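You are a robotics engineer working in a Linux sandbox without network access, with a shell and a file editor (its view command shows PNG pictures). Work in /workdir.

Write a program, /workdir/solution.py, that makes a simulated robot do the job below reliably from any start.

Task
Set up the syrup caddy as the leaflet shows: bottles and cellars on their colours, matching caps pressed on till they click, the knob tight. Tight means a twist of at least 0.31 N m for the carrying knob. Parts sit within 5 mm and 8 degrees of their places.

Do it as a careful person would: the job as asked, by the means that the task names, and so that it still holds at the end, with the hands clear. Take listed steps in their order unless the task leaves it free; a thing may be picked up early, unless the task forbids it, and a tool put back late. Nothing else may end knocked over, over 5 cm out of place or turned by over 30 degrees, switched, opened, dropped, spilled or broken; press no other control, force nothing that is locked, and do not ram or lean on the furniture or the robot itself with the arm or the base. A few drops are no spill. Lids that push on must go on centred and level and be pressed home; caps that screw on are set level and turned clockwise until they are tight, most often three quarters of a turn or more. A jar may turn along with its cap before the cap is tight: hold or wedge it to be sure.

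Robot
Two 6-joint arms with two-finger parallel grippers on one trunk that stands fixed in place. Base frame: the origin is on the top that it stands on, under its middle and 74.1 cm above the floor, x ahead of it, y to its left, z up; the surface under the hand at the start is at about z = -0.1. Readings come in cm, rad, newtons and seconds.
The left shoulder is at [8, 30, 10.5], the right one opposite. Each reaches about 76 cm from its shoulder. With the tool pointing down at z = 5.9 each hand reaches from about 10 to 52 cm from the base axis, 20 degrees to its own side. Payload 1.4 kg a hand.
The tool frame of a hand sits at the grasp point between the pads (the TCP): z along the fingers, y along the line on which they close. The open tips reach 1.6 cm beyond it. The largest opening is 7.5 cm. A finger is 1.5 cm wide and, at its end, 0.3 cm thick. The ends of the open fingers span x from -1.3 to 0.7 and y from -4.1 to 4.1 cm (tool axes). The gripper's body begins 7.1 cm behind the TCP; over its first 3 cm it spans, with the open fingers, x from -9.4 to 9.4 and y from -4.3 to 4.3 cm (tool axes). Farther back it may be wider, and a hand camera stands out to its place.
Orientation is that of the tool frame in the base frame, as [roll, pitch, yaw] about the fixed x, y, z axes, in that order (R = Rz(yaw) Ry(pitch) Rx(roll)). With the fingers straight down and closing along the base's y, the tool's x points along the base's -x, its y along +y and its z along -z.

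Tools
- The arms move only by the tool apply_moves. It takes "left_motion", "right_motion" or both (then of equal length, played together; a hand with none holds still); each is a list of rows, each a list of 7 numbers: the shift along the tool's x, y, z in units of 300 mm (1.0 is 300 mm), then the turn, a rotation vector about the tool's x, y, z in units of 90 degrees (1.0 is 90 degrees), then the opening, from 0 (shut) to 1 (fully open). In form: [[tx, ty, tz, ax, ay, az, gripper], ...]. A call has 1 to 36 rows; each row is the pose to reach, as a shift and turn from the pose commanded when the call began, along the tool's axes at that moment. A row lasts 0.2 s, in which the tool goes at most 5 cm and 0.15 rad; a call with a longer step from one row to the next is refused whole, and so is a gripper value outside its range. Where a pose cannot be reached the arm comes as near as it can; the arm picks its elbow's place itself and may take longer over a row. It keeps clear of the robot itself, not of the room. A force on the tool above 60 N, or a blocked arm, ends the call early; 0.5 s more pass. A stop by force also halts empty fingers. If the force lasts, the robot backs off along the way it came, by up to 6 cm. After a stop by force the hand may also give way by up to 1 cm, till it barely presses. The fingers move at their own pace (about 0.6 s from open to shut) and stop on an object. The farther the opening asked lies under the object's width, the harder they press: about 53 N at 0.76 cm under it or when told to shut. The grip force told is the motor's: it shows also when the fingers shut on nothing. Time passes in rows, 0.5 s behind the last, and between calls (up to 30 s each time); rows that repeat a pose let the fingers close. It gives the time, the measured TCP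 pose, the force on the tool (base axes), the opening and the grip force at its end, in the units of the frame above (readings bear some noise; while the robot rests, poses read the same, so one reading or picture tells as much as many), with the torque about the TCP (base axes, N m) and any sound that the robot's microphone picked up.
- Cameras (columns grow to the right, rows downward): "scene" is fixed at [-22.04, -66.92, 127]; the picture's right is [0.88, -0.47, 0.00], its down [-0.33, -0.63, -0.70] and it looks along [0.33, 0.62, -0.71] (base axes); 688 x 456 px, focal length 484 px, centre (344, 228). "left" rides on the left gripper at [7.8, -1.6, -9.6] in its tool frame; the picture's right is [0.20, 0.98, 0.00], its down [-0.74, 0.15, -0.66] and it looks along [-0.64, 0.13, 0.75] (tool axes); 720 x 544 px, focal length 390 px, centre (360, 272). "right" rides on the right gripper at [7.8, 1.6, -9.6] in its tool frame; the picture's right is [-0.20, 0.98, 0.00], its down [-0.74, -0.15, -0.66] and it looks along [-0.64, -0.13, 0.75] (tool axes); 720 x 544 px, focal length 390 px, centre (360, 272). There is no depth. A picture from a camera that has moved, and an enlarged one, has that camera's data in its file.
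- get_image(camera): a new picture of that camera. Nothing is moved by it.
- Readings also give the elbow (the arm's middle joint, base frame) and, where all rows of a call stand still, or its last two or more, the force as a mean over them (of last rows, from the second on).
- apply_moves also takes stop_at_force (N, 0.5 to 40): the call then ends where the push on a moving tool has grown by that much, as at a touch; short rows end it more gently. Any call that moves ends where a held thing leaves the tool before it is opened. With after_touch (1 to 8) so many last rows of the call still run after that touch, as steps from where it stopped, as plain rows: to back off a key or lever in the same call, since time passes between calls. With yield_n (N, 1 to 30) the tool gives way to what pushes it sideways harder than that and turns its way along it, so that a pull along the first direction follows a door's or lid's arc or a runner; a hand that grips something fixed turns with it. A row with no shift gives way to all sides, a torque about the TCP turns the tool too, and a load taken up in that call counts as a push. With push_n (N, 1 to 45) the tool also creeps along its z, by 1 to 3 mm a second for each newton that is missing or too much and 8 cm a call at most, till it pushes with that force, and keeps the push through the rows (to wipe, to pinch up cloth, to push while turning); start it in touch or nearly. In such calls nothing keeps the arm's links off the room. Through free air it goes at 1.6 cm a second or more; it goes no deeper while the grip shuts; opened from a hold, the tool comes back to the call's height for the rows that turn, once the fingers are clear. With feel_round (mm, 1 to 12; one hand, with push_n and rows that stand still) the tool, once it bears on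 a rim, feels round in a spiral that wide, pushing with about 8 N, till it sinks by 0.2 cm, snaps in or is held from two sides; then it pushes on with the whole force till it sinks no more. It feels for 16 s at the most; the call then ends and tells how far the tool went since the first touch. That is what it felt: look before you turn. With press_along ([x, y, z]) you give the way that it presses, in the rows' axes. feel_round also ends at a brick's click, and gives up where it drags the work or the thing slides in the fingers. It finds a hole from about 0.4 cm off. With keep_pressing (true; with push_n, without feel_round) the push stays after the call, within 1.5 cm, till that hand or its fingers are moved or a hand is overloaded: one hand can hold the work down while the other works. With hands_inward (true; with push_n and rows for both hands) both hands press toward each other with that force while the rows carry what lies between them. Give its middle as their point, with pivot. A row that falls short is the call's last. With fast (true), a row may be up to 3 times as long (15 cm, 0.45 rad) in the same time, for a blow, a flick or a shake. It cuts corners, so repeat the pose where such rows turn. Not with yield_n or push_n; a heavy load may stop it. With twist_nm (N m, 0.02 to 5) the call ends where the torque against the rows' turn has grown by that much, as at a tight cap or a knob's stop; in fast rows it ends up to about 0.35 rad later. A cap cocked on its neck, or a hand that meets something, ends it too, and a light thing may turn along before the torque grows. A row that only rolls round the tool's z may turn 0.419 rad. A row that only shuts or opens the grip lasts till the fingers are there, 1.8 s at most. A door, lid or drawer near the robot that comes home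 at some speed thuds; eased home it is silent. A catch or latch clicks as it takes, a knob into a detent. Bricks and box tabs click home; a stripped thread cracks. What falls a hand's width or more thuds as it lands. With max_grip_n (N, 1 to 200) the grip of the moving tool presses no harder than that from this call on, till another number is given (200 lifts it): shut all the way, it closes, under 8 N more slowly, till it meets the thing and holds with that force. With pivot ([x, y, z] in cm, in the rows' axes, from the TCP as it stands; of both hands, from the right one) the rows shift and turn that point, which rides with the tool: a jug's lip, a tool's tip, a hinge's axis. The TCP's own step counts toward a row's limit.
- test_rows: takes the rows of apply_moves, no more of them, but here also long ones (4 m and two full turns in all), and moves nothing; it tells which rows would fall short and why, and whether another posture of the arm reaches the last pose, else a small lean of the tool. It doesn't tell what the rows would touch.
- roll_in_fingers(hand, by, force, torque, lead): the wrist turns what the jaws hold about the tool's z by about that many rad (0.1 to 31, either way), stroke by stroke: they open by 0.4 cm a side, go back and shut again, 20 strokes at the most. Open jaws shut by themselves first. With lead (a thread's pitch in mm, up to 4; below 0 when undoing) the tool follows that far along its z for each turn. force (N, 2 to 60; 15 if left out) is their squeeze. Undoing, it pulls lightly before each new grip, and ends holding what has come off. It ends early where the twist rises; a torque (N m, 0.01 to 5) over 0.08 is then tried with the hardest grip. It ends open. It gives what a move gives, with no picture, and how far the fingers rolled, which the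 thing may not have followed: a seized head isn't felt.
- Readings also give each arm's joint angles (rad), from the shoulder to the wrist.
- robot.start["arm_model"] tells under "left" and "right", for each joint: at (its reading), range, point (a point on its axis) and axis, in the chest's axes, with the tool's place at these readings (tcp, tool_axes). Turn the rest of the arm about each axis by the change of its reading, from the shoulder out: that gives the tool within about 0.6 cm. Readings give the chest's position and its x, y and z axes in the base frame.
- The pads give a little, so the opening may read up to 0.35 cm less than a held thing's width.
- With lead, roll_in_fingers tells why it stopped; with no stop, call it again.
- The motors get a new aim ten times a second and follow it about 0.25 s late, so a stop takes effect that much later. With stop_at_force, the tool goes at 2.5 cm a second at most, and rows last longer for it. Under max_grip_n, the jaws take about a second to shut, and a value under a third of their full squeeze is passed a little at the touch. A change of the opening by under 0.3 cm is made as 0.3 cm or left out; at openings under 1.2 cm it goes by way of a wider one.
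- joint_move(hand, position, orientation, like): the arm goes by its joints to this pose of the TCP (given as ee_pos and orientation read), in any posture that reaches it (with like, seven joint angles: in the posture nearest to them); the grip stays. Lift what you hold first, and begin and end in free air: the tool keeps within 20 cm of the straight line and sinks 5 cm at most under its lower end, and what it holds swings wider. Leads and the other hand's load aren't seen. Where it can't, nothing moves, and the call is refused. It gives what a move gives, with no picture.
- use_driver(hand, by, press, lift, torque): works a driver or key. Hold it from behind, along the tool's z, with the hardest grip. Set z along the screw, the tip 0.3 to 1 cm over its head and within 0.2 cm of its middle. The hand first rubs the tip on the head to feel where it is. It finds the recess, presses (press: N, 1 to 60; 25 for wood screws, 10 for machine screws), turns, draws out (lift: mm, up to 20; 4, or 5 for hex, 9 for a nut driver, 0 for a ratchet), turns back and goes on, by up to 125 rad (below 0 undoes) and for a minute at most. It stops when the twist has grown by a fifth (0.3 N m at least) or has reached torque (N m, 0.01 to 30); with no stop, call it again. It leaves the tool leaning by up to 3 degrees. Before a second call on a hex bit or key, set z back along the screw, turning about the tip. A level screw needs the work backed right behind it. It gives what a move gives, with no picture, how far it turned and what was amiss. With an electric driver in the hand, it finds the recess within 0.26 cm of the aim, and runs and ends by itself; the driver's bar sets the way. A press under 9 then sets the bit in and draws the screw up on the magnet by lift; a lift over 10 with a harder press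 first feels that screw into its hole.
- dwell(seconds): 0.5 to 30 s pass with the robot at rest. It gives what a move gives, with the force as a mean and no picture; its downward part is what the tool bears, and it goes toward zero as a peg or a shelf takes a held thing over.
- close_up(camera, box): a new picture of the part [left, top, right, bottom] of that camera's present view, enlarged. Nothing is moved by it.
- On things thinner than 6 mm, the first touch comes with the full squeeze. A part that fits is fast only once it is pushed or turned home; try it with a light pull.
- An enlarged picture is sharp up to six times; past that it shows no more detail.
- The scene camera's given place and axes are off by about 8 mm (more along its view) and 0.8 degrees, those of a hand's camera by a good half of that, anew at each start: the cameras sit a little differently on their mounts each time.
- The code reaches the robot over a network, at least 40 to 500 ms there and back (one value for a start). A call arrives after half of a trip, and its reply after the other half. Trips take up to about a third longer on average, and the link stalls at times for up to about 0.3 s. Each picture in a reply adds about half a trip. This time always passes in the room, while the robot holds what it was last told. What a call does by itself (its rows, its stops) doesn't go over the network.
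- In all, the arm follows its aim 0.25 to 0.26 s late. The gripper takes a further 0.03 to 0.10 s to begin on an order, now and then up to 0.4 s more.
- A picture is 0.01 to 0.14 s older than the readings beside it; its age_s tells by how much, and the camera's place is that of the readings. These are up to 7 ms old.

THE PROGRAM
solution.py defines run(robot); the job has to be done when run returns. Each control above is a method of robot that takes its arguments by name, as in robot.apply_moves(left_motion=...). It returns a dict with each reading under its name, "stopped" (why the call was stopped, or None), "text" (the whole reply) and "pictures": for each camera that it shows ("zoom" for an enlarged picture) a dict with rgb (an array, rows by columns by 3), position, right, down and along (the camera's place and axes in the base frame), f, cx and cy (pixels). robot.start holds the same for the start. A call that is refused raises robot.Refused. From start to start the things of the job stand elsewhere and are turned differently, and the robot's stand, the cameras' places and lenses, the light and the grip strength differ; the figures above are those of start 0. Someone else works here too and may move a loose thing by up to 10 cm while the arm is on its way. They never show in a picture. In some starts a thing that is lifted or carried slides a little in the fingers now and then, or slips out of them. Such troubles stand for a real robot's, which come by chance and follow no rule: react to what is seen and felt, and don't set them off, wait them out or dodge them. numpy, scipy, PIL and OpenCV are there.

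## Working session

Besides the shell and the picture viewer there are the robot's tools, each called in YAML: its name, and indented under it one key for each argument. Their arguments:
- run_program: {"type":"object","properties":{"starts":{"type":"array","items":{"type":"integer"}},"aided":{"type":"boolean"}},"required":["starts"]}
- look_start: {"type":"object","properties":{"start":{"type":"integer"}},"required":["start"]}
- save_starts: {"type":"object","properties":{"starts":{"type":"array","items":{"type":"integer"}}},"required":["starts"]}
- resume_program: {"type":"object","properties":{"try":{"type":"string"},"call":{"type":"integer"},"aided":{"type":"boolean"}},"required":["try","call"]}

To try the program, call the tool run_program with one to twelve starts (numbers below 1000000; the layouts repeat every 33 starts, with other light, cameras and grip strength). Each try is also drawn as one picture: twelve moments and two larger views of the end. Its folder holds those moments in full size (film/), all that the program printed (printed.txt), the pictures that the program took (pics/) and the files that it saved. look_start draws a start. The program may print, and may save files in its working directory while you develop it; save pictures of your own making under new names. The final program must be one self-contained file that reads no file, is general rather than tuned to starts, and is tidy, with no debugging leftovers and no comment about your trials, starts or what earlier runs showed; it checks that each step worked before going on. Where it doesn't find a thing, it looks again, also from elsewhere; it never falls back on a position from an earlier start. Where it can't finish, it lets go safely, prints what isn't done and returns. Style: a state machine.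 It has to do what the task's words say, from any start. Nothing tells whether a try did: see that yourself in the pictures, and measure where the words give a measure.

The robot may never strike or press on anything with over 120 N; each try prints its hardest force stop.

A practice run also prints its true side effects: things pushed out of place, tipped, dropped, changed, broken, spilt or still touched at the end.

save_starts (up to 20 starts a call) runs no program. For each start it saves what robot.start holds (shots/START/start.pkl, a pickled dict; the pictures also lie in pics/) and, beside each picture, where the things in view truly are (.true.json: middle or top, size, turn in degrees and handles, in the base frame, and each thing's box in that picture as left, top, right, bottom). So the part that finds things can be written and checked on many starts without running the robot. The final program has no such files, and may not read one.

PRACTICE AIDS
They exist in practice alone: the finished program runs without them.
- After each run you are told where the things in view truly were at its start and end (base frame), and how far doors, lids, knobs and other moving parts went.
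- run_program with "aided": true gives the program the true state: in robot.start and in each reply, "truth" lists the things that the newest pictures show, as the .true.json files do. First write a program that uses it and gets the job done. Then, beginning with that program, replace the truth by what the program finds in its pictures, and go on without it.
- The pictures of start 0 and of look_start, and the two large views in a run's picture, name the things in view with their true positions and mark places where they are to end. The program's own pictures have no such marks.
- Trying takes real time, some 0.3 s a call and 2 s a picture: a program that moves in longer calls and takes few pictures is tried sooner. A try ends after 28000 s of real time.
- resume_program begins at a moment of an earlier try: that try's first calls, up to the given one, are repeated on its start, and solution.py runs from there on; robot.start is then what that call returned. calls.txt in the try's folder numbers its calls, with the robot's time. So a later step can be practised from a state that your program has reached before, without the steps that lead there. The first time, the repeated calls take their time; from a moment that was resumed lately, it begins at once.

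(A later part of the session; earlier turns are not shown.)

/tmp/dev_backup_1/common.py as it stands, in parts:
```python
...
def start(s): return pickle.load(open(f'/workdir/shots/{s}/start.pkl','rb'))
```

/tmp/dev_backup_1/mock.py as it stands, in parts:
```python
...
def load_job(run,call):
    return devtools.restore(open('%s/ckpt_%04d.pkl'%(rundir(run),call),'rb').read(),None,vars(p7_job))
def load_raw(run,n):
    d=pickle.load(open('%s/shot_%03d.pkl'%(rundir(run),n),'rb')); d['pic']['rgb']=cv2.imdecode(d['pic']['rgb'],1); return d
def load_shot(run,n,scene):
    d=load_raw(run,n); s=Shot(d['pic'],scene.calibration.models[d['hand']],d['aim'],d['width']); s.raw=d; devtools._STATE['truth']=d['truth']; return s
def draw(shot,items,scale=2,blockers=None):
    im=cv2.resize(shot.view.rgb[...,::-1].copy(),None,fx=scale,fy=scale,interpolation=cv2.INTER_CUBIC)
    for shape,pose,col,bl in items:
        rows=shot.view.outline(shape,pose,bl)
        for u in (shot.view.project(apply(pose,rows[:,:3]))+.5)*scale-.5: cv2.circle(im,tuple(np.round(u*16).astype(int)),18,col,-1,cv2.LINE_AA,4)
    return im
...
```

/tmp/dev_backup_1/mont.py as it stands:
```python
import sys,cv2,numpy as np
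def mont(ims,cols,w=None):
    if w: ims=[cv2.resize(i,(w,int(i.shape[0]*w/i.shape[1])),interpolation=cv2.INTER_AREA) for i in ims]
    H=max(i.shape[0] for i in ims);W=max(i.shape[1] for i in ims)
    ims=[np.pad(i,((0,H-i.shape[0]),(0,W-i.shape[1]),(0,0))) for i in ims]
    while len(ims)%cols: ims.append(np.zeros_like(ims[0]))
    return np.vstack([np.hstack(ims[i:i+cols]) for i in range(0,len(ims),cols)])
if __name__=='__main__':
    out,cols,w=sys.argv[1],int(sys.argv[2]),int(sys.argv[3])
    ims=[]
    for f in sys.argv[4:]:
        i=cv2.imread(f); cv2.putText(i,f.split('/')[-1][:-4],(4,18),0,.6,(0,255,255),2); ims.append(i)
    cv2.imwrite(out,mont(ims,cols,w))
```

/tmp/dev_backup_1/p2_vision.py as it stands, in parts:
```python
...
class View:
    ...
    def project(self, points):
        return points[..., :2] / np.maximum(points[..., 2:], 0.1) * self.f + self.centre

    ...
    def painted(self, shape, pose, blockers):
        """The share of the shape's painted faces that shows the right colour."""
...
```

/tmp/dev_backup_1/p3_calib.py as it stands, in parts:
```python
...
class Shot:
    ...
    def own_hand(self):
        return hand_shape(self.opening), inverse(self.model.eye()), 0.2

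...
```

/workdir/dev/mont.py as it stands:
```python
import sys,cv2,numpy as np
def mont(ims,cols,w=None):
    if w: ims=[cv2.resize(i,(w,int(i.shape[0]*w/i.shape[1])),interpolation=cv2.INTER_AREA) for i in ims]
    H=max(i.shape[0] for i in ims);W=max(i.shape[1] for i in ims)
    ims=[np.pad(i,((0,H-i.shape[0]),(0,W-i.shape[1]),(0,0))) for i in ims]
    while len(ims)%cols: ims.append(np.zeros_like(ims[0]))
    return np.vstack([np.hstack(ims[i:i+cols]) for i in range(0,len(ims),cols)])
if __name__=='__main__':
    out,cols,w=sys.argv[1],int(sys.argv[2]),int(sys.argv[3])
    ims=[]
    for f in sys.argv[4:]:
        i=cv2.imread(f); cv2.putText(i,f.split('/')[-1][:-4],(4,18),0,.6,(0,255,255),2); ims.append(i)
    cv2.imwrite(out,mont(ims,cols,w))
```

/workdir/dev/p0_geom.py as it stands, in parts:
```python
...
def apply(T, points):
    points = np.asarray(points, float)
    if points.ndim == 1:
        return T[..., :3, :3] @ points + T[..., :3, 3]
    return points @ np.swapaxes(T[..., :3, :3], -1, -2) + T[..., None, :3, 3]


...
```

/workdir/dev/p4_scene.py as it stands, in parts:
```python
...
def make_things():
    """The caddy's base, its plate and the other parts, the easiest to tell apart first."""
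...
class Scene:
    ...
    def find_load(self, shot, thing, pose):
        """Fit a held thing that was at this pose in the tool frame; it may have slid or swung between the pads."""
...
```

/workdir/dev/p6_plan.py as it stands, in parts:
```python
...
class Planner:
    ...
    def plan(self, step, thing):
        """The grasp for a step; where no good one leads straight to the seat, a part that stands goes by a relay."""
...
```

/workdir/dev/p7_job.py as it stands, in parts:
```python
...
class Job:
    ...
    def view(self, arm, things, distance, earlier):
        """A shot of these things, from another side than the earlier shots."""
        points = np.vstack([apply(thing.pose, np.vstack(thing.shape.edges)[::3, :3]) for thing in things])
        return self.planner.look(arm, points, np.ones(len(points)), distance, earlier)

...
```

```bash
cd /workdir/dev; cat p7_job.py
```

```text
from p6_plan import *  # DEV


# ----------------------------------------------------------------- the job

class Job:
    """A state machine: each state is a method that returns the next state."""

    GRIP, HARDEST = 30.0, 200.0     # limits of the grip, N
    PATIENCE = 9                    # setbacks that one part may cause
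    TABLE = np.array([(x, y, 4.5) for x in np.arange(10, 60, 3) for y in np.arange(-60, 57, 3)])

    def __init__(self, robot):
        self.robot, self.scene = robot, Scene(robot.start)
        self.arms = [Arm(robot, hand, self.scene.calibration.models[hand]) for hand in HANDS]
        self.planner = Planner(self.scene, self.arms, robot.start)
        self.calibrated = []                    # the arms whose errors are known
        self.shots = []                         # shots of the table that have yet to be searched
        self.step, self.grasp = None, None
        self.spot = None                        # where the part in hand can be set down
        self.target = None                      # the tool's pose with that part seated
        self.idle_twists = [0.08]               # what the twist reads while the knob turns freely
        self.setbacks = collections.Counter()

    def work(self, state):
        while state:
            checkpoint(self, state.__name__)  # DEV
            if STOP in (state.__name__, self.step and self.step.name): return  # DEV
            try:
                state = state()
            except (Trouble, self.robot.Refused) as trouble:
                print("%s: %s" % (state.__name__, trouble))
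                trace("TROUBLE", state.__name__, trouble, self.step and true_of(self.step.name))  # DEV
                self.setbacks[self.step] += 1
                state = self.recover if self.setbacks[self.step] < self.PATIENCE + 3 else self.report

    @property
    def thing(self):
        return self.scene.things[self.step.name]

    @property
    def arm(self):
        return self.grasp.arm

    def seat(self, step):
        return self.scene.things[step.mate].pose @ step.seat

    def undone(self):
        things = self.scene.things
        return [step for step in STEPS if not things[step.name].placed or step.finish and not things[step.name].fastened]

    def take_turn(self, arm):
        """Give the room to this arm."""
        for other in self.arms:
            if other is not arm:
                self.planner.park(other)
        return arm

    # ----- finding things

    def begin(self):
        """Raise the hands over all that stands on the table, and draw them back."""
        for arm in self.arms:
            raised = shift(*arm.chain.foot) @ turn(2, arm.aim[0]) @ shift(25, 0, 23) @ hand_turn(0, 25 * DEG)
            posture = arm.chain.solve(raised)
            arm.move([posture, posture * (0, 1, 1, 1, 1, 1)], 4.0)
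            arm.restate_aim()
            self.planner.park(arm)
        return self.calibrate

    def scan(self, arm, centre, width, shots):
        """One more shot of the table round a point, of the part that the shots have shown least."""
        weights = np.exp(-0.5 * (((self.TABLE[:, :2] - centre) / width) ** 2).sum(1))
        for shot in shots:
            weights *= 1 - 0.6 * self.planner.sight(arm, shot.camera()[None], self.TABLE, 27)[0]
        wanted = weights > 0.02 * weights.max()
        return self.planner.look(arm, self.TABLE[wanted], weights[wanted], 27, shots[-3:])

    def view(self, arm, things, distance, earlier):
        """A shot of these things, from another side than the earlier shots."""
        points = np.vstack([apply(thing.pose, np.vstack(thing.shape.edges)[::3, :3]) for thing in things])
        return self.planner.look(arm, points, np.ones(len(points)), distance, earlier)

    def calibrate(self):
        """An arm finds the caddy's base and views it from several sides, which shows the arm's errors."""
        caddy, arm = self.scene.caddy, self.take_turn(self.arms[len(self.calibrated)])
        shots, sighted = [], 0
        while sighted < 5:
            if len(shots) > 14:
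                raise Trouble("the caddy's base was not found")
            if caddy.mark and (sighted == len(shots) or len(shots) % 2):
                shots.append(self.view(arm, [caddy], 26, shots))
            else:
                shots.append(self.scan(arm, caddy.pose[:2, 3] if caddy.mark else (30, 0), (8, 11), shots))
            sighted += self.scene.sight_caddy(shots[-1])
        tray = []
        for _ in range(5):
            tray.append(self.scan(arm, caddy.pose[:2, 3] + (7, 25 * np.sign(arm.chain.foot[1])), (10, 8), tray))
        self.shots += shots + tray
        self.calibrated.append(arm)
        return self.survey if self.calibrated == self.arms else self.calibrate

    def look_round(self, centre, width):
        """Three more shots round a point, by the nearest empty hand."""
        arm = min(self.arms, key=lambda arm: np.linalg.norm(arm.chain.foot[:2] - centre) + 30 * bool(arm.load))
        self.take_turn(arm)
        for _ in range(3):
            self.shots.append(self.scan(arm, centre, width, self.shots))
            self.scene.observe(self.shots[-1])

    def haunt(self, thing):
        """Where to look for a thing: where it was last, or else among the others of its tray."""
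        if thing.last_seen is not None:
            return tuple(thing.last_seen[:2, 3])
        company = [other for other in self.scene.resting() if other.rim == thing.rim] or [self.scene.caddy]
        return tuple(np.mean([other.pose[:2, 3] for other in company], 0))

    def survey(self):
        """Search the shots for all that is not known; look again, and farther afield, for the rest."""
        scene = self.scene
        for shot in self.shots:
            if not shot.sightings:
                scene.observe(shot)
        for width in (6, 9, 13, 20, None):
            if self.shots and scene.adrift:
                scene.find_assembly(self.shots)
            if self.shots:
                scene.search_table(scene.missing(), self.shots)
            centres = {self.haunt(thing) for thing in scene.missing()}
            centres |= {tuple(scene.caddy.pose[:2, 3])} if scene.adrift else set()
            if not centres or width is None:
                break
            for centre in centres:
                self.look_round(centre, width)
        self.shots = []
        for thing in scene.things.values():  # DEV
            if thing.last_seen is not None or not self.step: trace("  at", thing.name, thing.mark and np.r_[thing.pose[:3, 3], yaw_of(thing.pose) / DEG], true_of(thing.name))  # DEV
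        self.planner.fence()
        if scene.adrift:
            raise Trouble("the caddy was not found again")
        return self.line_up if self.grasp and self.arm.load else self.next_step

    # ----- moving a part to its seat

    def next_step(self):
        self.step, self.grasp = next(iter(self.undone()), None), None
        return self.pick if self.step else self.finish

    def holds(self):
        return -0.4 < self.arm.width() - self.grasp.width < 0.25 and self.arm.width() > 0.12

    def pick(self):
        """Look at the part from above, take it and lift it."""
        thing = self.thing
        if not thing.mark:
            raise Trouble("the %s was not found" % thing.name)
        grasp = self.grasp = self.planner.plan(self.step, thing)
        trace("grasp", grasp.note, grasp.relay is not None and grasp.relay[:2, 3])  # DEV
        arm = self.take_turn(grasp.arm)
        arm.opening = grasp.width + SLACK
        T = thing.pose @ grasp.taking
        heights = np.linspace(max(grasp.clear, 13 - T[2, 3]), grasp.clear, 8)
        postures = arm.model.joints_for(shift(z=heights) @ T)
        k = np.argmax(np.r_[arm.model.room(postures[:-1]) > 0.03, True])
        self.planner.travel(arm, postures[k])
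        shot = arm.shoot()
        fits = self.scene.observe(shot)
        trace("hover", heights[k], thing in fits and (fits[thing].seen, float(fits[thing].quality)), small_vector(shot.slip))  # DEV
        if not self.scene.review(fits, thing):
            raise Trouble("things are not where they were")
        pose = shot.correction() @ thing.pose
        T = pose @ grasp.taking
        arm.move(arm.line(T, heights[k], 0), 1.5)
        arm.settle(T, PAD, 0.2, 2)
        arm.news = ""
        arm.shut(self.GRIP)
        trace("gripped", arm.width(), grasp.width, arm.reply[arm.hand + "_grasp_force"], arm.miss(T, PAD))  # DEV
        if not self.holds():
            thing.lose(pose)
            raise Trouble("the fingers did not get the %s" % thing.name)
        if thing.placed:
            self.target = shift(z=self.seat(self.step)[2, 3] - thing.pose[2, 3]) @ T
            return self.fastening()
        thing.mark, thing.held = None, True
        arm.load, arm.load_pose = thing, inverse(arm.tool()) @ pose
        self.spot = pose if grasp.relay is None else grasp.relay @ grasp.setting @ inverse(grasp.taking)
        arm.rise(11, 2.0)
        return self.line_up if grasp.relay is None else self.set_down

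    def aim_at_seat(self):
        """Look at the part in the fingers and at its seat; gives the tool's pose with the part seated."""
        arm, thing = self.arm, self.thing
        shot = arm.shoot()
        fit = self.scene.find_load(shot, thing, arm.load_pose)
        if not self.holds() or fit and fit.quality < 0.4:
            raise Trouble("the %s does not sit in the fingers as it should" % thing.name)
        if fit:
            arm.load_pose = arm.model.eye() @ fit.pose
        in_view = inverse(arm.model.eye()) @ arm.load_pose
        if not self.scene.review(self.scene.observe(shot, self.scene.assembly(), [(thing.shape, in_view, 0.1)])):
            raise Trouble("the caddy is not where it was")
        arm.load_pose = arm.model.eye() @ in_view
        return shot.correction() @ self.seated_tool()

    def seated_tool(self):
        return self.seat(self.step) @ self.grasp.setting @ inverse(self.grasp.taking) @ inverse(self.arm.load_pose)

    def line_up(self):
        """Carry the part over its seat and bring it in line by sight."""
        arm, hover = self.arm, shift(z=self.step.mouth + HOVER)
        self.take_turn(arm)
        self.planner.travel(arm, arm.model.joints_for(hover @ self.seated_tool()))
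        self.target = self.aim_at_seat()
        arm.settle(hover @ self.target, arm.load_pose[:3, 3], 0.1, 2)
        self.target = self.aim_at_seat()
        return self.insert

    def insert(self):
        """Dab the part down lightly, along a spiral if need be, till it passes its gate; then lower it."""
        arm, step, foot = self.arm, self.step, self.arm.load_pose[:3, 3]
        for k in range(8 + 6 * min(self.setbacks[step], 3)):
            offset = 0.8 * step.play * np.sqrt(k) * np.array([np.cos(2.4 * k), np.sin(2.4 * k)])
            T = shift(*offset) @ self.target
            arm.settle(shift(z=step.gate + 0.35) @ T, foot, step.play / 2, 3)
            before = arm.miss(self.target, foot)  # DEV
            lag = arm.lag()
            arm.move(arm.line(T, step.gate + 0.35, step.gate - 0.6) + lag, 0.25)
            trace("peck", k, offset, before - UP * step.gate, arm.miss(self.target, foot) - UP * step.gate, arm.force())  # DEV
            if arm.miss(T, foot)[2] < step.gate - 0.3:
                break
        else:
            raise Trouble("the %s does not go in" % step.name)
        self.target = T
        arm.move(arm.line(T, step.gate - 0.6, self.grasp.slide) + lag, 0.8)
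        trace("down", self.grasp.slide, arm.miss(T, foot), arm.force())  # DEV
        height = max(arm.miss(T, foot)[2], 0.0) if step.finish else 0.0
        self.thing.rests_at(shift(z=height) @ self.seat(step), 0.1, 1.5, (0.1, 0.7))
        self.thing.placed, self.thing.fastened, arm.load = True, False, None
        return self.fastening()

    def fastening(self):
        return {"screw": self.screw, "press": self.press, None: self.release}[self.step.finish]

    def arc(self, start, end, height):
        """The joint angles that turn the knob clockwise between two angles, so far over its seat."""
        axis = shift(*apply(self.target, PAD))
        turns = turn(2, -np.linspace(start, end, 9))
        return self.arm.model.joints_for(shift(z=height) @ axis @ turns @ inverse(axis) @ self.target)

    def slacken(self, height):
        """Stop twisting and pressing the knob; gives the angle that the hand has got to."""
        angle = -yaw_of(self.arm.tool() @ inverse(self.target))
        self.arm.move(self.arc(angle, angle, height), 1.0)
        return angle

    def regrip(self, angle, height):
        """Let go of the knob, turn the hand back from this angle and take hold again with the hardest grip."""
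        self.arm.open(self.grasp.width + SLACK)
        self.arm.move(self.arc(angle, 0, height), 4.0)
        self.arm.shut(self.HARDEST)
        if not self.holds():
            raise Trouble("the fingers did not get the knob")

    def twist(self):
        """The twist on the knob, without what the joints' friction adds to it."""
        return self.arm.twist() - np.median(self.idle_twists)

    def screw(self):
        """Run the knob down its thread, stroke by stroke, and feel for the moment when it bears on the spacer."""
        arm, knob, seat = self.arm, self.thing, self.seat(self.step)
        height = knob.pose[2, 3] - seat[2, 3]
        arm.shut(self.HARDEST)
        for _ in range(48):
            angles = np.linspace(0, STROKE, 2 if height > 0.22 else 5)
            for start, end in zip(angles, angles[1:]):
                arm.move(arm.pressing(self.arc(start, end, height), 2.0), 3.5)
                trace("stroke", self.twist() < 0.17, height, arm.miss(self.target, PAD), arm.twist(), arm.force(), arm.width())  # DEV
                if self.twist() > 0.17:
                    self.regrip(self.slacken(height), height)
                    return self.tighten
                self.idle_twists.append(arm.twist())
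            height = max(height - THREAD_PITCH * STROKE / (2 * np.pi), 0.0)
            knob.rests_at(shift(z=height) @ seat, 0.1, 1.5, (0.1, 0.7))
            self.regrip(STROKE, height)
        raise Trouble("the knob does not get tight")

    def tighten(self):
        """Turn the knob on in small steps, pressing the caddy onto the table, till the twist is well over the mark."""
        arm, twists, best = self.arm, [0.0], 0.0
        height = self.thing.pose[2, 3] - self.seat(self.step)[2, 3]
        push = (9.0, 18.0, 3.0)[self.setbacks[self.step] % 3]
        angles = np.linspace(0, STROKE, 21)
        for start, end in zip(angles, angles[1:]):
            arm.move(arm.pressing(self.arc(start, end, height), push), 0.5)
            twists.append(self.twist())
            trace("tighten", end / DEG, twists[-1], arm.miss(self.target, PAD), arm.force(), arm.lag()[3:] / DEG, arm.width())  # DEV
            best = max(best, np.mean(twists[-2:]))
            if best > TIGHT + 0.19 or len(twists) > 7 and sum(twists[-3:]) < sum(twists[-6:-3]) + 0.15:
                break
        angle = self.slacken(height)
        if best < 0.12:
            self.regrip(angle, height)
            return self.screw
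        if best < TIGHT + 0.07:
            raise Trouble("the knob took only %.2f N m" % best)
        print("The knob is tight: %.2f N m." % best)
        self.thing.fastened = True
        return self.release

    def bear_down(self, T):
        """Press straight down at this pose, harder and harder; True once the cap has clicked."""
        arm, posture = self.arm, self.arm.model.joints_for(T)
        for force in (12, 20, 27, 34, 42):
            arm.move(arm.pressing([posture], force), 0.5)
            trace("press", force, arm.miss(T, PAD), small_vector(arm.tool() @ inverse(T))[3:] / DEG, arm.force(), arm.width())  # DEV
            clicked = "snap" in arm.news or "click" in arm.news
            if clicked:
                break
        arm.move([posture], 1.0)
        return clicked

    def press(self):
        """Press the cap home as it is held or, if the pads slide, with the fingertips on its top."""
        arm, cap = self.arm, self.thing
        arm.shut(self.HARDEST)
        cap.fastened = self.bear_down(self.target)
        if not cap.fastened:
            on_top = shift(z=1.75 - apply(self.grasp.taking, PAD)[2]) @ self.target @ shift(z=PAD[2] - FINGER[0][0])
            arm.open(self.grasp.width + SLACK)
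            arm.move(arm.line(on_top, 0.8, 0.8), 1.0)
            arm.open(2.2)
            arm.settle(shift(z=0.3) @ on_top, PAD, 0.1, 2)
            cap.fastened = cap.placed = self.bear_down(on_top)
            arm.rise(0.8)
        if not cap.fastened:
            raise Trouble("the %s did not click" % cap.name)
        cap.rests_at(self.seat(self.step), 0.1, 1.5, (0.1, 0.7))
        return self.release

    def let_go(self):
        arm = self.arm
        arm.open(self.grasp.width + SLACK)
        over_post = np.linalg.norm((arm.tool() - self.scene.caddy.pose)[:2, 3]) < 2.5
        arm.rise(max(self.grasp.clear, POST_TOP + 4.5 - arm.tool()[2, 3] if over_post else 0))

    def release(self):
        self.let_go()
        self.scene.unsettle(*((0.3, 5.0) if self.step.finish == "screw" else (0.1, 1.0)))
        return self.check

    def check(self):
        """See that the part sits on its seat, from another side if need be."""
        thing, shots = self.thing, [self.arm.shoot()]
        while True:
            fits = self.scene.observe(shots[-1], self.scene.assembly())
            offset = inverse(self.seat(self.step)) @ thing.pose
            trace("check", thing in fits and (fits[thing].seen, float(fits[thing].quality)), offset[:3, 3], lean_of(offset) / DEG, true_of(thing.name), true_of("caddy"))  # DEV
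            if not self.scene.review(fits):
                raise Trouble("the caddy is not where it was")
            if thing in fits and fits[thing].quality > Scene.GOOD:
                if np.linalg.norm(offset[:3, 3]) < 0.45 and lean_of(offset) < 7 * DEG:
                    return self.next_step
            if len(shots) == 4:
                thing.lose(thing.pose)
                raise Trouble("the %s is not on its seat" % thing.name)
            shots.append(self.view(self.arm, [thing], 16, shots))

    # ----- setbacks and the end

    def set_down(self):
        """Stand the part in the fingers on a free spot."""
        arm, thing = self.take_turn(self.arm), self.thing
        T = self.spot @ inverse(arm.load_pose)
        self.planner.travel(arm, arm.line(T, 3, 0)[0])
        arm.move(arm.line(T, 3, -0.2), 0.6)
        thing.rests_at(self.spot, 0.3, 3, (0.15, 1.0))
        self.let_go()
        return self.next_step if self.setbacks[self.step] < self.PATIENCE else self.finish

    def recover(self):
        """Get the hand clear, see whether it still holds its part, and go on from there."""
        weary = self.setbacks[self.step] >= self.PATIENCE
        if self.grasp:
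            arm = self.arm
            if arm.load and ("left the tool" in arm.news or not self.holds()):
                arm.load.lose(arm.tool() @ arm.load_pose)
                arm.load = None
            if arm.load:
                foot = (arm.tool() @ arm.load_pose)[2, 3]
                arm.rise(max(self.seat(self.step)[2, 3] + self.step.mouth + 2 * HOVER - foot, 1.0))
                if weary or self.setbacks[self.step] % 3 == 0:
                    return self.set_down
            else:
                self.let_go()
                self.grasp = None
        if weary:
            return self.finish
        return self.survey if self.calibrated == self.arms else self.calibrate

    def finish(self):
        """Take the hands away."""
        self.grasp = None
        for arm in self.arms:
            self.planner.park(arm)
        return self.report

    def report(self):
        for step in self.undone():
            state = "is not fastened" if self.scene.things[step.name].placed else "is not in its place"
            print("Not done: the %s %s." % (step.name, state))
        if not self.undone():
            print("The caddy is set up.")


def run(robot):
    job = Job(robot)
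    job.work(job.begin)
```

```bash
cd /workdir/dev; cat build.py devtools.py mock.py show.py summ.py tr.sh ed.py
```

```text
"""build.py [final | dev [resume RUN CALL] [extra.py]]"""
import sys,glob,re,base64,zlib,os
os.chdir(os.path.dirname(os.path.abspath(__file__)))
args=sys.argv[1:]; final=args[:1]==['final']
out=[]
for f in sorted(glob.glob('p[0-9]_*.py')):
    lines=[l for l in open(f).read().split('\n') if not re.match(r'from p\d_\w+ import',l)]
    if final: lines=[l for l in lines if not l.rstrip().endswith('# DEV')]
    out.append('\n'.join(lines).strip('\n'))
src='\n\n\n'.join(out)+'\n'
if not final:
    src+='\n'+open('devtools.py').read()+'\nCKPT=None\n'
    if 'resume' in args:
        k=args.index('resume'); a,_,b=args[k+1].partition(':'); run=glob.glob('../runs/%03d_start%s'%(int(a),b or '*'))[0]
        src+='CKPT=%r\n'%base64.b64encode(zlib.compress(open('%s/ckpt_%04d.pkl'%(run,int(args[k+2])),'rb').read()))
        print('try',os.path.basename(run),'call',args[k+2])
    src+='''
STOP=%r
def experiment(job,label): job.work(getattr(job,label))
def run(robot):
    robot=Counting(robot)
    if CKPT: job,label=restore(zlib.decompress(base64.b64decode(CKPT)),robot,globals())
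    else:
        pickle.dump({k:v for k,v in robot.start.items()},open('start.pkl','wb')); job,label=Job(robot),'begin'
    try: experiment(job,label)
    except Exception:
        import traceback; trace(traceback.format_exc()); raise
'''%next((a[5:] for a in args if a.startswith('stop=')),'-')
    for a in args:
        if a.endswith('.py'): src+=open(a).read()
compile(src,'solution.py','exec')
open('../solution.py','w').write(src); print(len(src.split('\n')),'lines')
# development aids (not part of the final program)
import pickle, time as _time, builtins, io, base64, zlib, copy, sys, os
import numpy as np, cv2
np.set_printoptions(precision=2, suppress=True, linewidth=220)
_LOG=[]; _T0=_time.time(); _STATE={'t':0,'calls':0,'n':0,'truth':{},'file':None,'live':False}
def _fmt(a):
    if isinstance(a,(float,np.floating)): return '%.2f'%a
    return str(a)
def trace(*a):
    line='[%d|%.0f|%.0f] '%(_STATE['calls'],_STATE['t'],_time.process_time())+' '.join(map(_fmt,a))
    if _STATE['live']:
        with open('trace.txt','a') as f: f.write(line+'\n')
    else: print(line)
def heard(arm):
    r=arm.reply; _STATE['t']=r['t']
    extra=[l for l in r['text'].split('\n') if l.strip() and not l.startswith(('left_','right_','chest','t:','stops so far','left joints allow','right joints allow'))]
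    if extra: trace('   heard',extra)
def keep(arm,picture):
    _STATE['n']+=1
    d=dict(hand=arm.hand,aim=arm.aim,width=arm.width(),pic=dict(picture,rgb=cv2.imencode('.png',picture['rgb'])[1]),truth=copy.deepcopy(_STATE['truth']),
           load=arm.load and arm.load.name,load_pose=arm.load_pose,errors=arm.model.errors.copy(),mount=arm.model.mount)
    pickle.dump(d,open('shot_%03d.pkl'%_STATE['n'],'wb')); trace('shot',_STATE['n'],arm.hand)
NAMES={'caddy':'syrup caddy base','yellow bottle':'maple syrup bottle','red bottle':'cherry syrup bottle','blue bottle':'blueberry syrup bottle','green bottle':'apple syrup bottle',
 'white cellar':'small salt cellar','black cellar':'small pepper cellar','guide plate':'guide plate','short spacer':'short spacer','long spacer':'long spacer','sign':'hotcake sign','knob':'carrying knob',
 **{c+' cap':c+' pour cap' for c in('yellow','red','blue','green')}}
def true_of(name):
    t=_STATE['truth'].get(NAMES[name])
    if not t: return None
    p=np.array(t['centre'][:2]+[t['foot_top_z'][0]],float)
    if name=='caddy':
        a=np.radians(t['yaw']); p[:2]-=0.8*np.array([-np.sin(a),np.cos(a)])
    return np.r_[p,t['yaw'],t['tilt']]
class Counting:
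    def __init__(self,robot):
        self._r=robot; self.start=robot.start; self.Refused=robot.Refused; _STATE['live']=True; self._note(robot.start)
    def _note(self,r):
        for t in r.get('truth') or []:
            if 'size' in t: _STATE['truth'][t['name']]=t
    def __getattr__(self,name):
        if name.startswith('_'): raise AttributeError(name)
        def call(**kw):
            _STATE['calls']+=1; r=getattr(self._r,name)(**kw); self._note(r); return r
        return call
class _Pickler(pickle.Pickler):
    def persistent_id(self,o):
        if isinstance(o,Counting): return ('robot',)
        if isinstance(o,type) and _G.get(o.__name__) is o and o.__module__==_G['Job'].__module__: return ('class',o.__name__)
        if type(o).__name__=='View': return ('view',o.f,tuple(o.centre))
        if type(o).__name__=='Step': return ('step',o.name)
        if type(o).__name__=='Shape': return ('shape',self.shapes[id(o)])
def checkpoint(job,label):
    b=io.BytesIO(); p=_Pickler(b); p.shapes={id(t.shape):n for n,t in job.scene.things.items()}
    for arm in job.arms: arm.reply={k:v for k,v in arm.reply.items() if k!='pictures'}
    p.dump((job,label,dict(_STATE))); open('ckpt_%04d.pkl'%_STATE['calls'],'wb').write(b.getvalue()); trace('=====',label,job.step and job.step.name)
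def restore(data,robot,g):
    class R: start=None
    shapes={t.name:t.shape for t in g['make_things']()}
    class U(pickle.Unpickler):
        def persistent_load(self,i):
            if i[0]=='robot': return robot
            if i[0]=='class': return g[i[1]]
            if i[0]=='view': return g['View'](dict(rgb=np.zeros((544,720,3),np.uint8),f=i[1],cx=i[2][0]+.5,cy=i[2][1]+.5))
            if i[0]=='step': return next(s for s in g['STEPS'] if s.name==i[1])
            return shapes[i[1]]
    job,label,state=U(io.BytesIO(data)).load(); state.pop('live'); _STATE.update(state)
    return job,label
_G=globals()
for _n in('trace','heard','keep','true_of','checkpoint'): setattr(builtins,_n,globals()[_n])
"""Offline helpers: a kinematic stand-in for the robot, and loading of saved shots."""
import devtools,builtins,pickle,glob,time
builtins.STOP='-'
from p7_job import *
import p7_job
from common import *
from devtools import NAMES
builtins.checkpoint=lambda job,label: None
class Mock:
    class Refused(Exception): pass
    def __init__(s,n):
        s.start=start(n); s.cmd={h:read_pose(s.start,h) for h in HANDS}; s.r={k:v for k,v in s.start.items() if k!='pictures'}; s.r['text']=''; s.rows=0; s.calls=0
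        s.mount={h:inverse(s.cmd[h])@camera_pose(s.start['pictures'][h]) for h in HANDS}; s.held={h:0 for h in HANDS}
    def reply(s):
        for h in HANDS:
            s.r[h+'_ee_pos']=s.cmd[h][:3,3].tolist(); s.r[h+'_orientation']=Rotation.from_matrix(s.cmd[h][:3,:3]).as_euler('xyz').tolist()
        s.calls+=1; s.r['t']=s.rows*.2+s.calls*.65; return dict(s.r)
    def apply_moves(s,**kw):
        for h in HANDS:
            if h+'_motion' in kw:
                R=np.array(kw[h+'_motion']); assert 1<=len(R)<=36; T=s.cmd[h]@from_vector(R[:,:6]*Arm.ROW_UNITS); A=np.concatenate([s.cmd[h][None],T]); D=to_vector(inverse(A[:-1])@A[1:])
                assert np.linalg.norm(D[:,:3],axis=1).max()<5 and np.linalg.norm(D[:,3:],axis=1).max()<.15,(np.linalg.norm(D[:,3:],axis=1).max())
                s.cmd[h]=T[-1]; s.rows+=len(R); s.r[h+'_gripper_width']=max(R[-1,6]*7.5,s.held[h])
        return s.reply()
    def joint_move(s,hand,position,orientation,like): 
        s.cmd[hand]=read_pose({hand+'_ee_pos':position,hand+'_orientation':orientation},hand); return s.reply()
    def get_image(s,camera):
        C=s.cmd[camera]@s.mount[camera]
        return {'pictures':{camera:dict(s.start['pictures'][camera],position=C[:3,3],right=C[:3,0],down=C[:3,1],along=C[:3,2])}}
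def oracle(job,n):
    devtools._STATE['truth']=truth(n)
    for name,t in job.scene.things.items():
        p=true_of(name)
        if p is not None: t.rests_at(shift(p[0],p[1],t.rest)@turn(2,p[3]*DEG),.1,1)
def rundir(run):
    a,_,b=str(run).partition(':'); return glob.glob('/workdir/runs/%03d_start%s'%(int(a),b or '*'))[0]
def load_job(run,call):
    return devtools.restore(open('%s/ckpt_%04d.pkl'%(rundir(run),call),'rb').read(),None,vars(p7_job))
def load_raw(run,n):
    d=pickle.load(open('%s/shot_%03d.pkl'%(rundir(run),n),'rb')); d['pic']['rgb']=cv2.imdecode(d['pic']['rgb'],1); return d
def load_shot(run,n,scene):
    d=load_raw(run,n); s=Shot(d['pic'],scene.calibration.models[d['hand']],d['aim'],d['width']); s.raw=d; devtools._STATE['truth']=d['truth']; return s
def draw(shot,items,scale=2,blockers=None):
    im=cv2.resize(shot.view.rgb[...,::-1].copy(),None,fx=scale,fy=scale,interpolation=cv2.INTER_CUBIC)
    for shape,pose,col,bl in items:
        rows=shot.view.outline(shape,pose,bl)
        for u in (shot.view.project(apply(pose,rows[:,:3]))+.5)*scale-.5: cv2.circle(im,tuple(np.round(u*16).astype(int)),18,col,-1,cv2.LINE_AA,4)
    return im
def draw_scene(shot,scene,scale=2,extra=()):
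    U=inverse(shot.camera()@shot.slip)
    return draw(shot,[(t.shape,U@t.pose,(255,0,255),scene.blockers(shot,t,[(e[0],e[1],0) for e in extra])) for t in scene.resting()]+[(e[0],e[1],(0,255,255),[shot.own_hand()]) for e in extra],scale)
"""show.py RUN cols width n1 n2 ... : montage of raw shots"""
from mock import *
from mont import mont
import sys
run=sys.argv[1]; cols,w=map(int,sys.argv[2:4]); ims=[]
for n in map(int,sys.argv[4:]):
    im=load_raw(run,n)['pic']['rgb'][...,::-1].copy(); cv2.putText(im,str(n),(6,530),0,1.2,(0,255,255),3); ims.append(im)
cv2.imwrite('/workdir/pics/m.png',mont(ims,cols,w))
"""summ.py RUN : per-start digest of a batch"""
import sys,glob,re
for d in sorted(glob.glob('/workdir/runs/%03d_start*'%int(sys.argv[1])),key=lambda d:int(d.split('start')[-1])):
    L=[re.sub(r'  +',' ',l.rstrip()).replace('np.float64','').replace('array','') for l in open(d+'/trace.txt')]
    step=None; pecks={}; press={}; tight=[]; out=[]
    for l in L:
        m=re.search(r'===== (\w+) (.*)',l)
        if m: step=''.join(w[:2] for w in m.group(2).split())
        if '] peck' in l: pecks[step]=pecks.get(step,0)+1
        if '] press' in l: press.setdefault(step,[]).append(l.split()[2])
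        if '] tighten' in l: tight.append(l.split()[3][1:] if l.split()[3][0]=='0' else '-')
        if 'TROUBLE' in l or 'Error' in l or ('heard' in l and 'snap' not in l): out.append('    '+step+' '+l[:190])
    print(d.split('/')[-1],L[-1].split()[0],'pecks',{k:v for k,v in pecks.items() if v>1},'press',[v[-1]+'*'*(len(v)>5) for v in press.values()],'tight',' '.join(tight[-16:]))
    n=int(sys.argv[2]) if len(sys.argv)>2 else 6
    for l in out[:n]: print(l)
    if len(out)>n: print('    ... %d more'%(len(out)-n))
#!/bin/bash
# tr.sh RUN START [from-pattern] : filtered trace
f=$(ls /workdir/runs/$(printf %03d $1)_start$2/trace.txt)
sed -n "/${3:-.}/,\$p" $f | grep -v -e '\] shot' -e settle -e 'stroke True' -e '===== \(next\|release\|insert\|check\|line\|press\)' -e 'review \[\]' | sed 's/np.float64//g; s/array//g; s/  */ /g; s/\([0-9]\.[0-9][0-9]\)[0-9]*/\1/g' | cut -c1-${W:-200}
import os
def sub(p,*pairs):
    p=os.path.join('/workdir/dev',p); s=open(p).read()
    for a,b in zip(pairs[::2],pairs[1::2]):
        assert s.count(a)==1,(s.count(a),a)
        s=s.replace(a,b)
    open(p,'w').write(s)
def between(p,a,b,new):
    p=os.path.join('/workdir/dev',p); s=open(p).read(); i=s.index(a); j=s.index(b,i) if b else len(s)
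    open(p,'w').write(s[:i]+new+s[j:])
```

```bash
cd /workdir; python dev/summ.py 20 4; for s in 1 2 3 5 9 10; do echo "--- $s"; tail -2 runs/020_start$s/trace.txt | cut -c1-200; tail -3 runs/020_start$s/printed.txt | cut -c1-300; ls runs/020_start$s/shot* | wc -l; stat -c %y runs/020_start$s/trace.txt; done; du -sh runs; df -h /workdir | tail -1; cat /sys/fs/cgroup/memory.events 2>/dev/null; cat /sys/fs/cgroup/memory.max 2>/dev/null; dmesg 2>/dev/null | tail
```

```text
020_start0 [221|457|74] pecks {} press [] tight 
    blce [100|247|53] heard ['stopped in row 6 (left hand): the held thing left the tool; the commanded pose is now the measured one']
    blce [100|247|53] TROUBLE pick stopped in row 6 (left hand): the held thing left the tool; the commanded pose is now the measured one [ 38.4 35.6 0.3 -45. 0. ]
    kn [171|379|68] TROUBLE line_up the knob does not sit in the fingers as it should [26.5 0.5 15.2 0. 1. ]
    kn [174|382|69] TROUBLE line_up the knob does not sit in the fingers as it should [26.6 0.7 15.2 0. 1. ]
    ... 7 more
020_start1 [53|126|39] pecks {} press [] tight 
020_start2 [97|261|47] pecks {} press [] tight 
020_start3 [412|826|82] pecks {} press [] tight .27 .51 .53
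    kn [155|346|68] TROUBLE line_up the knob does not sit in the fingers as it should [33.2 -1.2 14.6 12. 0. ]
    kn [158|349|69] TROUBLE line_up the knob does not sit in the fingers as it should [33.3 -1.1 14.2 12. 1. ]
    kn [161|351|69] TROUBLE line_up the knob does not sit in the fingers as it should [33.2 -1.1 14.4 12. 1. ]
020_start5 [116|267|56] pecks {'shsp': 5} press [] tight 
020_start6 [555|1226|99] pecks {'losp': 2} press ['27', '20', '20', '20'] tight .18 .31 .47 .58
020_start8 [584|1279|114] pecks {'si': 3} press ['42', '42', '42', '34'] tight .15 .19 .36 .49 .42 .51 .55
    si [561|1227|110] TROUBLE line_up there is no free way for the right arm [ 31.5 -21.9 10. -81. 0. ]
020_start9 [447|962|89] pecks {'blce': 2} press ['42'] tight .30 .35 .43 .44 .46 .45 .51 .52
    kn [159|375|63] TROUBLE line_up the knob does not sit in the fingers as it should [ 28.9 5.1 14.5 -144. 0. ]
    kn [162|378|63] TROUBLE line_up the knob does not sit in the fingers as it should [ 28.9 5.3 14.1 -144. 1. ]
020_start10 [184|398|71] pecks {} press [] tight 
    kn [155|352|68] TROUBLE line_up the knob does not sit in the fingers as it should [26. 3.8 14.3 33. 1. ]
    kn [158|354|68] TROUBLE line_up the knob does not sit in the fingers as it should [26.1 3.6 14.4 33. 1. ]
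    kn [161|357|69] TROUBLE line_up the knob does not sit in the fingers as it should [26.1 3.7 14.2 33. 1. ]
    kn [173|382|70] TROUBLE line_up the knob does not sit in the fingers as it should [26.3 3.6 14.5 25. 1. ]
    ... 2 more
020_start14 [808|1502|120] pecks {'grca': 3, 'blca': 3, 'si': 49} press ['42', '42', '42', '42'] tight .34 .44 .57
    blca [482|940|90] TROUBLE line_up the caddy is not where it was [ 39.5 -7.4 10.3 -171. 2. ]
    si [614|1201|114] TROUBLE insert the sign does not go in [ 35.9 0.9 1.7 -82. 1. ]
    si [674|1291|116] TROUBLE insert the sign does not go in [ 36. 0.9 1.7 -83. 0. ]
    si [756|1416|117] TROUBLE insert the sign does not go in [ 35.7 1.3 1.7 -83. 0. ]
020_start15 [939|1850|202] pecks {'si': 55} press ['12', '12', '20', '12'] tight .30 .31 .39 .49 .57
    kn [164|358|66] TROUBLE line_up the knob does not sit in the fingers as it should [ 36.2 5.6 15.2 -16. 0. ]
    si [570|1074|105] TROUBLE insert the sign does not go in [ 43.1 6.8 2.3 -79. 1. ]
    si [632|1165|106] TROUBLE insert the sign does not go in [ 43.2 6.8 2.3 -79. 0. ]
    si [716|1291|107] TROUBLE insert the sign does not go in [ 43.1 7.3 2.3 -79. 1. ]
    ... 7 more
020_start18 [547|1058|118] pecks {} press ['20', '20', '20', '20'] tight .32 .44 .42 .54 .64
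--- 1
[53|126|39] ===== next_step None
[53|126|39] ===== pick short spacer
20
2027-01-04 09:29:03.491565027 +0000
--- 2
[97|261|47] ===== next_step guide plate
[97|261|47] ===== pick black cellar
28
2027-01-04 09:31:53.431542195 +0000
--- 3
[412|826|82] ===== next_step blue bottle
[412|826|82] ===== pick red bottle
line_up: the knob does not sit in the fingers as it should
line_up: the knob does not sit in the fingers as it should
The knob is tight: 0.52 N m.
56
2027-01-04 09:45:28.807492700 +0000
--- 5
[116|267|56] ===== next_step guide plate
[116|267|56] ===== pick black cellar
31
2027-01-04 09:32:38.923855996 +0000
--- 9
[447|962|89] ===== next_step green cap
[447|962|89] ===== pick blue cap
line_up: the knob does not sit in the fingers as it should
line_up: the knob does not sit in the fingers as it should
The knob is tight: 0.52 N m.
66
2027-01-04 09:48:13.175589033 +0000
--- 10
[184|398|71] ===== next_step knob
[184|398|71] ===== pick knob
line_up: the knob does not sit in the fingers as it should
line_up: the knob does not sit in the fingers as it should
line_up: the knob does not sit in the fingers as it should
49
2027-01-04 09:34:57.876108530 +0000
2.7G	runs
/dev/vda        252G  4.2G   77G   6% /
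```

```bash
mkdir -p /tmp/o; cd /tmp/o; cat > /workdir/dev/t8.py <<'E'
from mock import *
import tracemalloc,resource,sys
job,label=load_job(sys.argv[1],int(sys.argv[2]))
print(label,job.step.name, resource.getrusage(0).ru_maxrss/1024)
tracemalloc.start(); t=time.process_time()
g=job.planner.plan(job.step,job.thing); print(g.note,time.process_time()-t)
print([x/1e6 for x in tracemalloc.get_traced_memory()],resource.getrusage(0).ru_maxrss/1024)
E
for a in "20:1 53" "20:2 97" "20:3 412" "20:9 447"; do PYTHONPATH=/workdir/dev python /workdir/dev/t8.py $a; done
```

```text
Traceback (most recent call last):
  File "/workdir/dev/t8.py", line 1, in <module>
    from mock import *
  File "/workdir/dev/mock.py", line 2, in <module>
    import devtools,builtins,pickle,glob,time
  File "/workdir/dev/devtools.py", line 3, in <module>
    import numpy as np, cv2
ModuleNotFoundError: No module named 'cv2'
Traceback (most recent call last):
  File "/workdir/dev/t8.py", line 1, in <module>
    from mock import *
  File "/workdir/dev/mock.py", line 2, in <module>
    import devtools,builtins,pickle,glob,time
  File "/workdir/dev/devtools.py", line 3, in <module>
    import numpy as np, cv2
ModuleNotFoundError: No module named 'cv2'
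Traceback (most recent call last):
  File "/workdir/dev/t8.py", line 1, in <module>
    from mock import *
  File "/workdir/dev/mock.py", line 2, in <module>
    import devtools,builtins,pickle,glob,time
  File "/workdir/dev/devtools.py", line 3, in <module>
    import numpy as np, cv2
ModuleNotFoundError: No module named 'cv2'
Traceback (most recent call last):
  File "/workdir/dev/t8.py", line 1, in <module>
    from mock import *
  File "/workdir/dev/mock.py", line 2, in <module>
    import devtools,builtins,pickle,glob,time
  File "/workdir/dev/devtools.py", line 3, in <module>
    import numpy as np, cv2
ModuleNotFoundError: No module named 'cv2'
```

```bash
cd /workdir; for s in 0 3 9 10 15 6 8; do echo "-- $s"; sed -n '/===== line_up knob/,/===== \(screw\|set_down\)/p' runs/020_start$s/trace.txt | grep -e 'in hand' -e '] shot' | sed 's/np.float64//g; s/array//g; s/  */ /g' | head -6 | cut -c1-220; done
```

```text
-- 0
[171|379|68] shot 46 right
[171|379|68] in hand (87, 0.34, ([-0.08, -0.08, 0.07, -0.24, -0.17, 0.08])) (87, 0.34, ([-0.1 , -0.09, 0.09, -0.15, -0.1 , 0.33])) [26.5 0.5 15.2 0. 1. ]
[174|382|68] shot 47 right
[174|382|69] in hand (87, 0.33, ([-0.07, -0.08, 0.05, -0.2 , -0.27, 0.07])) (87, 0.33, ([-0.09, -0.09, 0.08, -0.12, -0.21, 0.27])) [26.6 0.7 15.2 0. 1. ]
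[177|384|69] shot 48 right
[177|384|69] in hand (87, 0.32, ([-0.07, -0.08, 0.06, -0.21, -0.2 , 0.07])) (87, 0.33, ([-0.09, -0.08, 0.09, -0.15, -0.11, 0.33])) [26.5 0.7 15.1 0. 2. ]
-- 3
[155|346|68] shot 42 right
[155|346|68] in hand (90, 0.39, ([-0.11, -0.05, 0.06, 0.05, -0.22, -0.01])) (90, 0.39, ([-0.13, -0.06, 0.09, 0.04, -0.16, -0.09])) [33.2 -1.2 14.6 12. 0. ]
[158|349|68] shot 43 right
[158|349|69] in hand (90, 0.38, ([-0.11, -0.05, 0.06, 0.05, -0.23, -0.01])) (90, 0.37, ([-0.13, -0.06, 0.09, 0.02, -0.19, -0.06])) [33.3 -1.1 14.2 12. 1. ]
[161|351|69] shot 44 right
[161|351|69] in hand (90, 0.39, ([-0.11, -0.05, 0.07, 0.07, -0.19, -0.02])) (90, 0.38, ([-0.14, -0.06, 0.1 , 0.06, -0.08, -0.11])) [33.2 -1.1 14.4 12. 1. ]
-- 9
[159|375|63] shot 42 right
[159|375|63] in hand (88, 0.38, ([-0.1 , -0.11, 0.01, -0.46, -0.18, 0.17])) (89, 0.37, ([-0.11, -0.11, 0.02, -0.33, -0.16, 0.57])) [ 28.9 5.1 14.5 -144. 0. ]
[162|378|63] shot 43 right
[162|378|63] in hand (88, 0.39, ([-0.1 , -0.11, 0.01, -0.43, -0.19, 0.15])) (88, 0.39, ([-0.11, -0.11, 0.02, -0.32, -0.17, 0.55])) [ 28.9 5.3 14.1 -144. 1. ]
[165|381|63] shot 44 right
[165|381|63] in hand (88, 0.41, ([-0.11, -0.11, 0.02, -0.42, -0.2 , 0.15])) (88, 0.41, ([-0.11, -0.12, 0.03, -0.3 , -0.17, 0.51])) [ 28.9 5.3 14.2 -144. 1. ]
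-- 10
[152|348|68] shot 42 right
[152|348|68] in hand (87, 0.41, ([-0.05, 0. , 0.03, 0.2 , -0.09, -0.06])) (87, 0.41, ([-0.07, -0. , 0.05, 0.15, -0.04, -0.2 ])) [26.3 3.5 14.6 32. 0. ]
[155|352|68] shot 43 right
[155|352|68] in hand (87, 0.37, ([-0.01, -0. , 0.01, 0.02, 0.02, -0.01])) (87, 0.37, ([-0.01, -0. , 0.01, 0.02, 0.04, -0.02])) [26. 3.8 14.3 33. 1. ]
[158|354|68] shot 44 right
[158|354|68] in hand (87, 0.36, ([-0.01, -0. , 0.01, 0.04, 0.03, -0.01])) (87, 0.36, ([-0.01, -0. , 0.01, 0.02, 0.02, -0.03])) [26.1 3.6 14.4 33. 1. ]
-- 15
[164|358|66] shot 42 right
[164|358|66] in hand (88, 0.39, ([-0.13, -0.01, 0.02, -0.14, -0.19, 0.06])) (88, 0.39, ([-0.14, -0.02, 0.03, -0.09, -0.12, 0.19])) [ 36.2 5.6 15.2 -16. 0. ]
[167|360|66] shot 43 right
[167|360|66] in hand (88, 0.42, ([-0.12, -0.01, 0.01, -0.1 , -0.14, 0.04])) (88, 0.41, ([-0.13, -0.01, 0.02, -0.06, -0.12, 0.13])) [ 36.2 5.6 14.6 -16. 1. ]
[170|363|66] shot 44 right
[170|363|66] in hand (87, 0.41, ([-0.02, -0. , 0.02, -0.04, -0.01, 0.02])) (89, 0.41, ([-0.02, -0. , 0.03, -0.03, 0.02, 0.06])) [ 35.9 6. 15.1 -15. 0. ]
-- 6
[173|428|62] shot 43 right
[173|428|62] in hand (90, 0.83, ([-0.04, 0.08, 0.02, -0.02, -0.22, 0.01])) (89, 0.83, ([-0.04, 0.08, 0.03, -0.02, -0.23, 0.05])) [ 39.6 6.2 15.3 165. 0. ]
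[174|428|62] shot 44 right
[174|428|62] in hand (89, 0.84, ([-0. , 0. , 0. , 0.01, -0.02, -0.01])) (89, 0.83, ([-0. , 0. , 0. , -0. , -0.01, 0.01])) [ 39.6 6.2 15.3 165. 0. ]
-- 8
[160|408|65] shot 43 right
[160|408|65] in hand (90, 0.89, ([ 0. , -0.02, 0.05, -0.06, -0.38, 0.05])) (90, 0.89, ([-0. , -0.02, 0.06, -0.03, -0.39, 0.11])) [ 38.2 8.6 15.2 -107. 0. ]
[163|412|65] shot 44 right
[163|412|65] in hand (90, 0.91, ([-0. , -0. , 0.01, 0. , 0.01, 0. ])) (90, 0.91, ([-0. , -0. , 0. , 0. , 0.01, -0. ])) [ 37.8 8.9 15. -107. 0. ]
```

```bash
cd /tmp/o; echo $PYTHONPATH; for a in "20:1 53" "20:2 97" "20:3 412" "20:9 447"; do python /workdir/dev/t8.py $a; done
cat > /workdir/dev/t9.py <<'E'
from mock import *
from mont import mont
import sys
ims=[]
things={t.name:t for t in make_things()}
for a in sys.argv[2:]:
    run,n=a.rsplit(':',1); d=load_raw(run,int(n))
    job,_=load_job(run,0); m=job.scene.calibration.models[d['hand']]; m.errors=d['errors']
    shot=load_shot(run,int(n),job.scene); th=job.scene.things[d['load']]
    fit=job.scene.find_load(shot,th,d['load_pose'])
    print(a,fit.quality,shot.view.painted(th.shape,fit.pose,[shot.own_hand()]))
    im=draw(shot,[(th.shape,fit.pose,(0,255,255),[shot.own_hand()])],2)
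    c=shot.view.project(apply(fit.pose,th.shape.middle))*2; r=int(sys.argv[1])
    ims.append(cv2.getRectSubPix(im,(2*r,2*r),tuple(c)))
cv2.imwrite('/workdir/pics/m.png',mont(ims,3,520))
E
python /workdir/dev/t9.py 230 20:0:46 20:3:42 20:9:42 20:10:42 20:15:42 20:6:43 | grep -v 'in hand'
```

```text
pick short spacer 86.74609375
left rank 0 score -1.12 tilt 12 take -0.37 set -0.72 slide 5.7 9.364576063
[0.202862, 456.779349] 536.578125
pick black cellar 86.9921875
left rank 1 score -0.72 tilt 16 take -0.00 set -0.11 slide 0.0 7.0140352009999996
[0.246432, 509.61856] 578.77734375
pick red bottle 90.2265625
left rank 0 score -0.42 tilt 4 take -0.08 set -0.24 slide 0.0 2.888308121
[0.201167, 359.928037] 457.546875
pick blue cap 91.5625
left rank 1 score -1.28 tilt 0 take -0.42 set -0.18 slide 0.0 11.534032563
[0.20189, 339.444352] 437.00390625
20:0:46 0.335632183908046 0.2
20:3:42 0.3862433862433862 0.23809523809523808
20:9:42 0.37878787878787873 0.23809523809523808
20:10:42 0.4050355774493705 0.23809523809523808
20:15:42 0.38961038961038963 0.23809523809523808
20:6:43 0.8333333333333334 1.0
```

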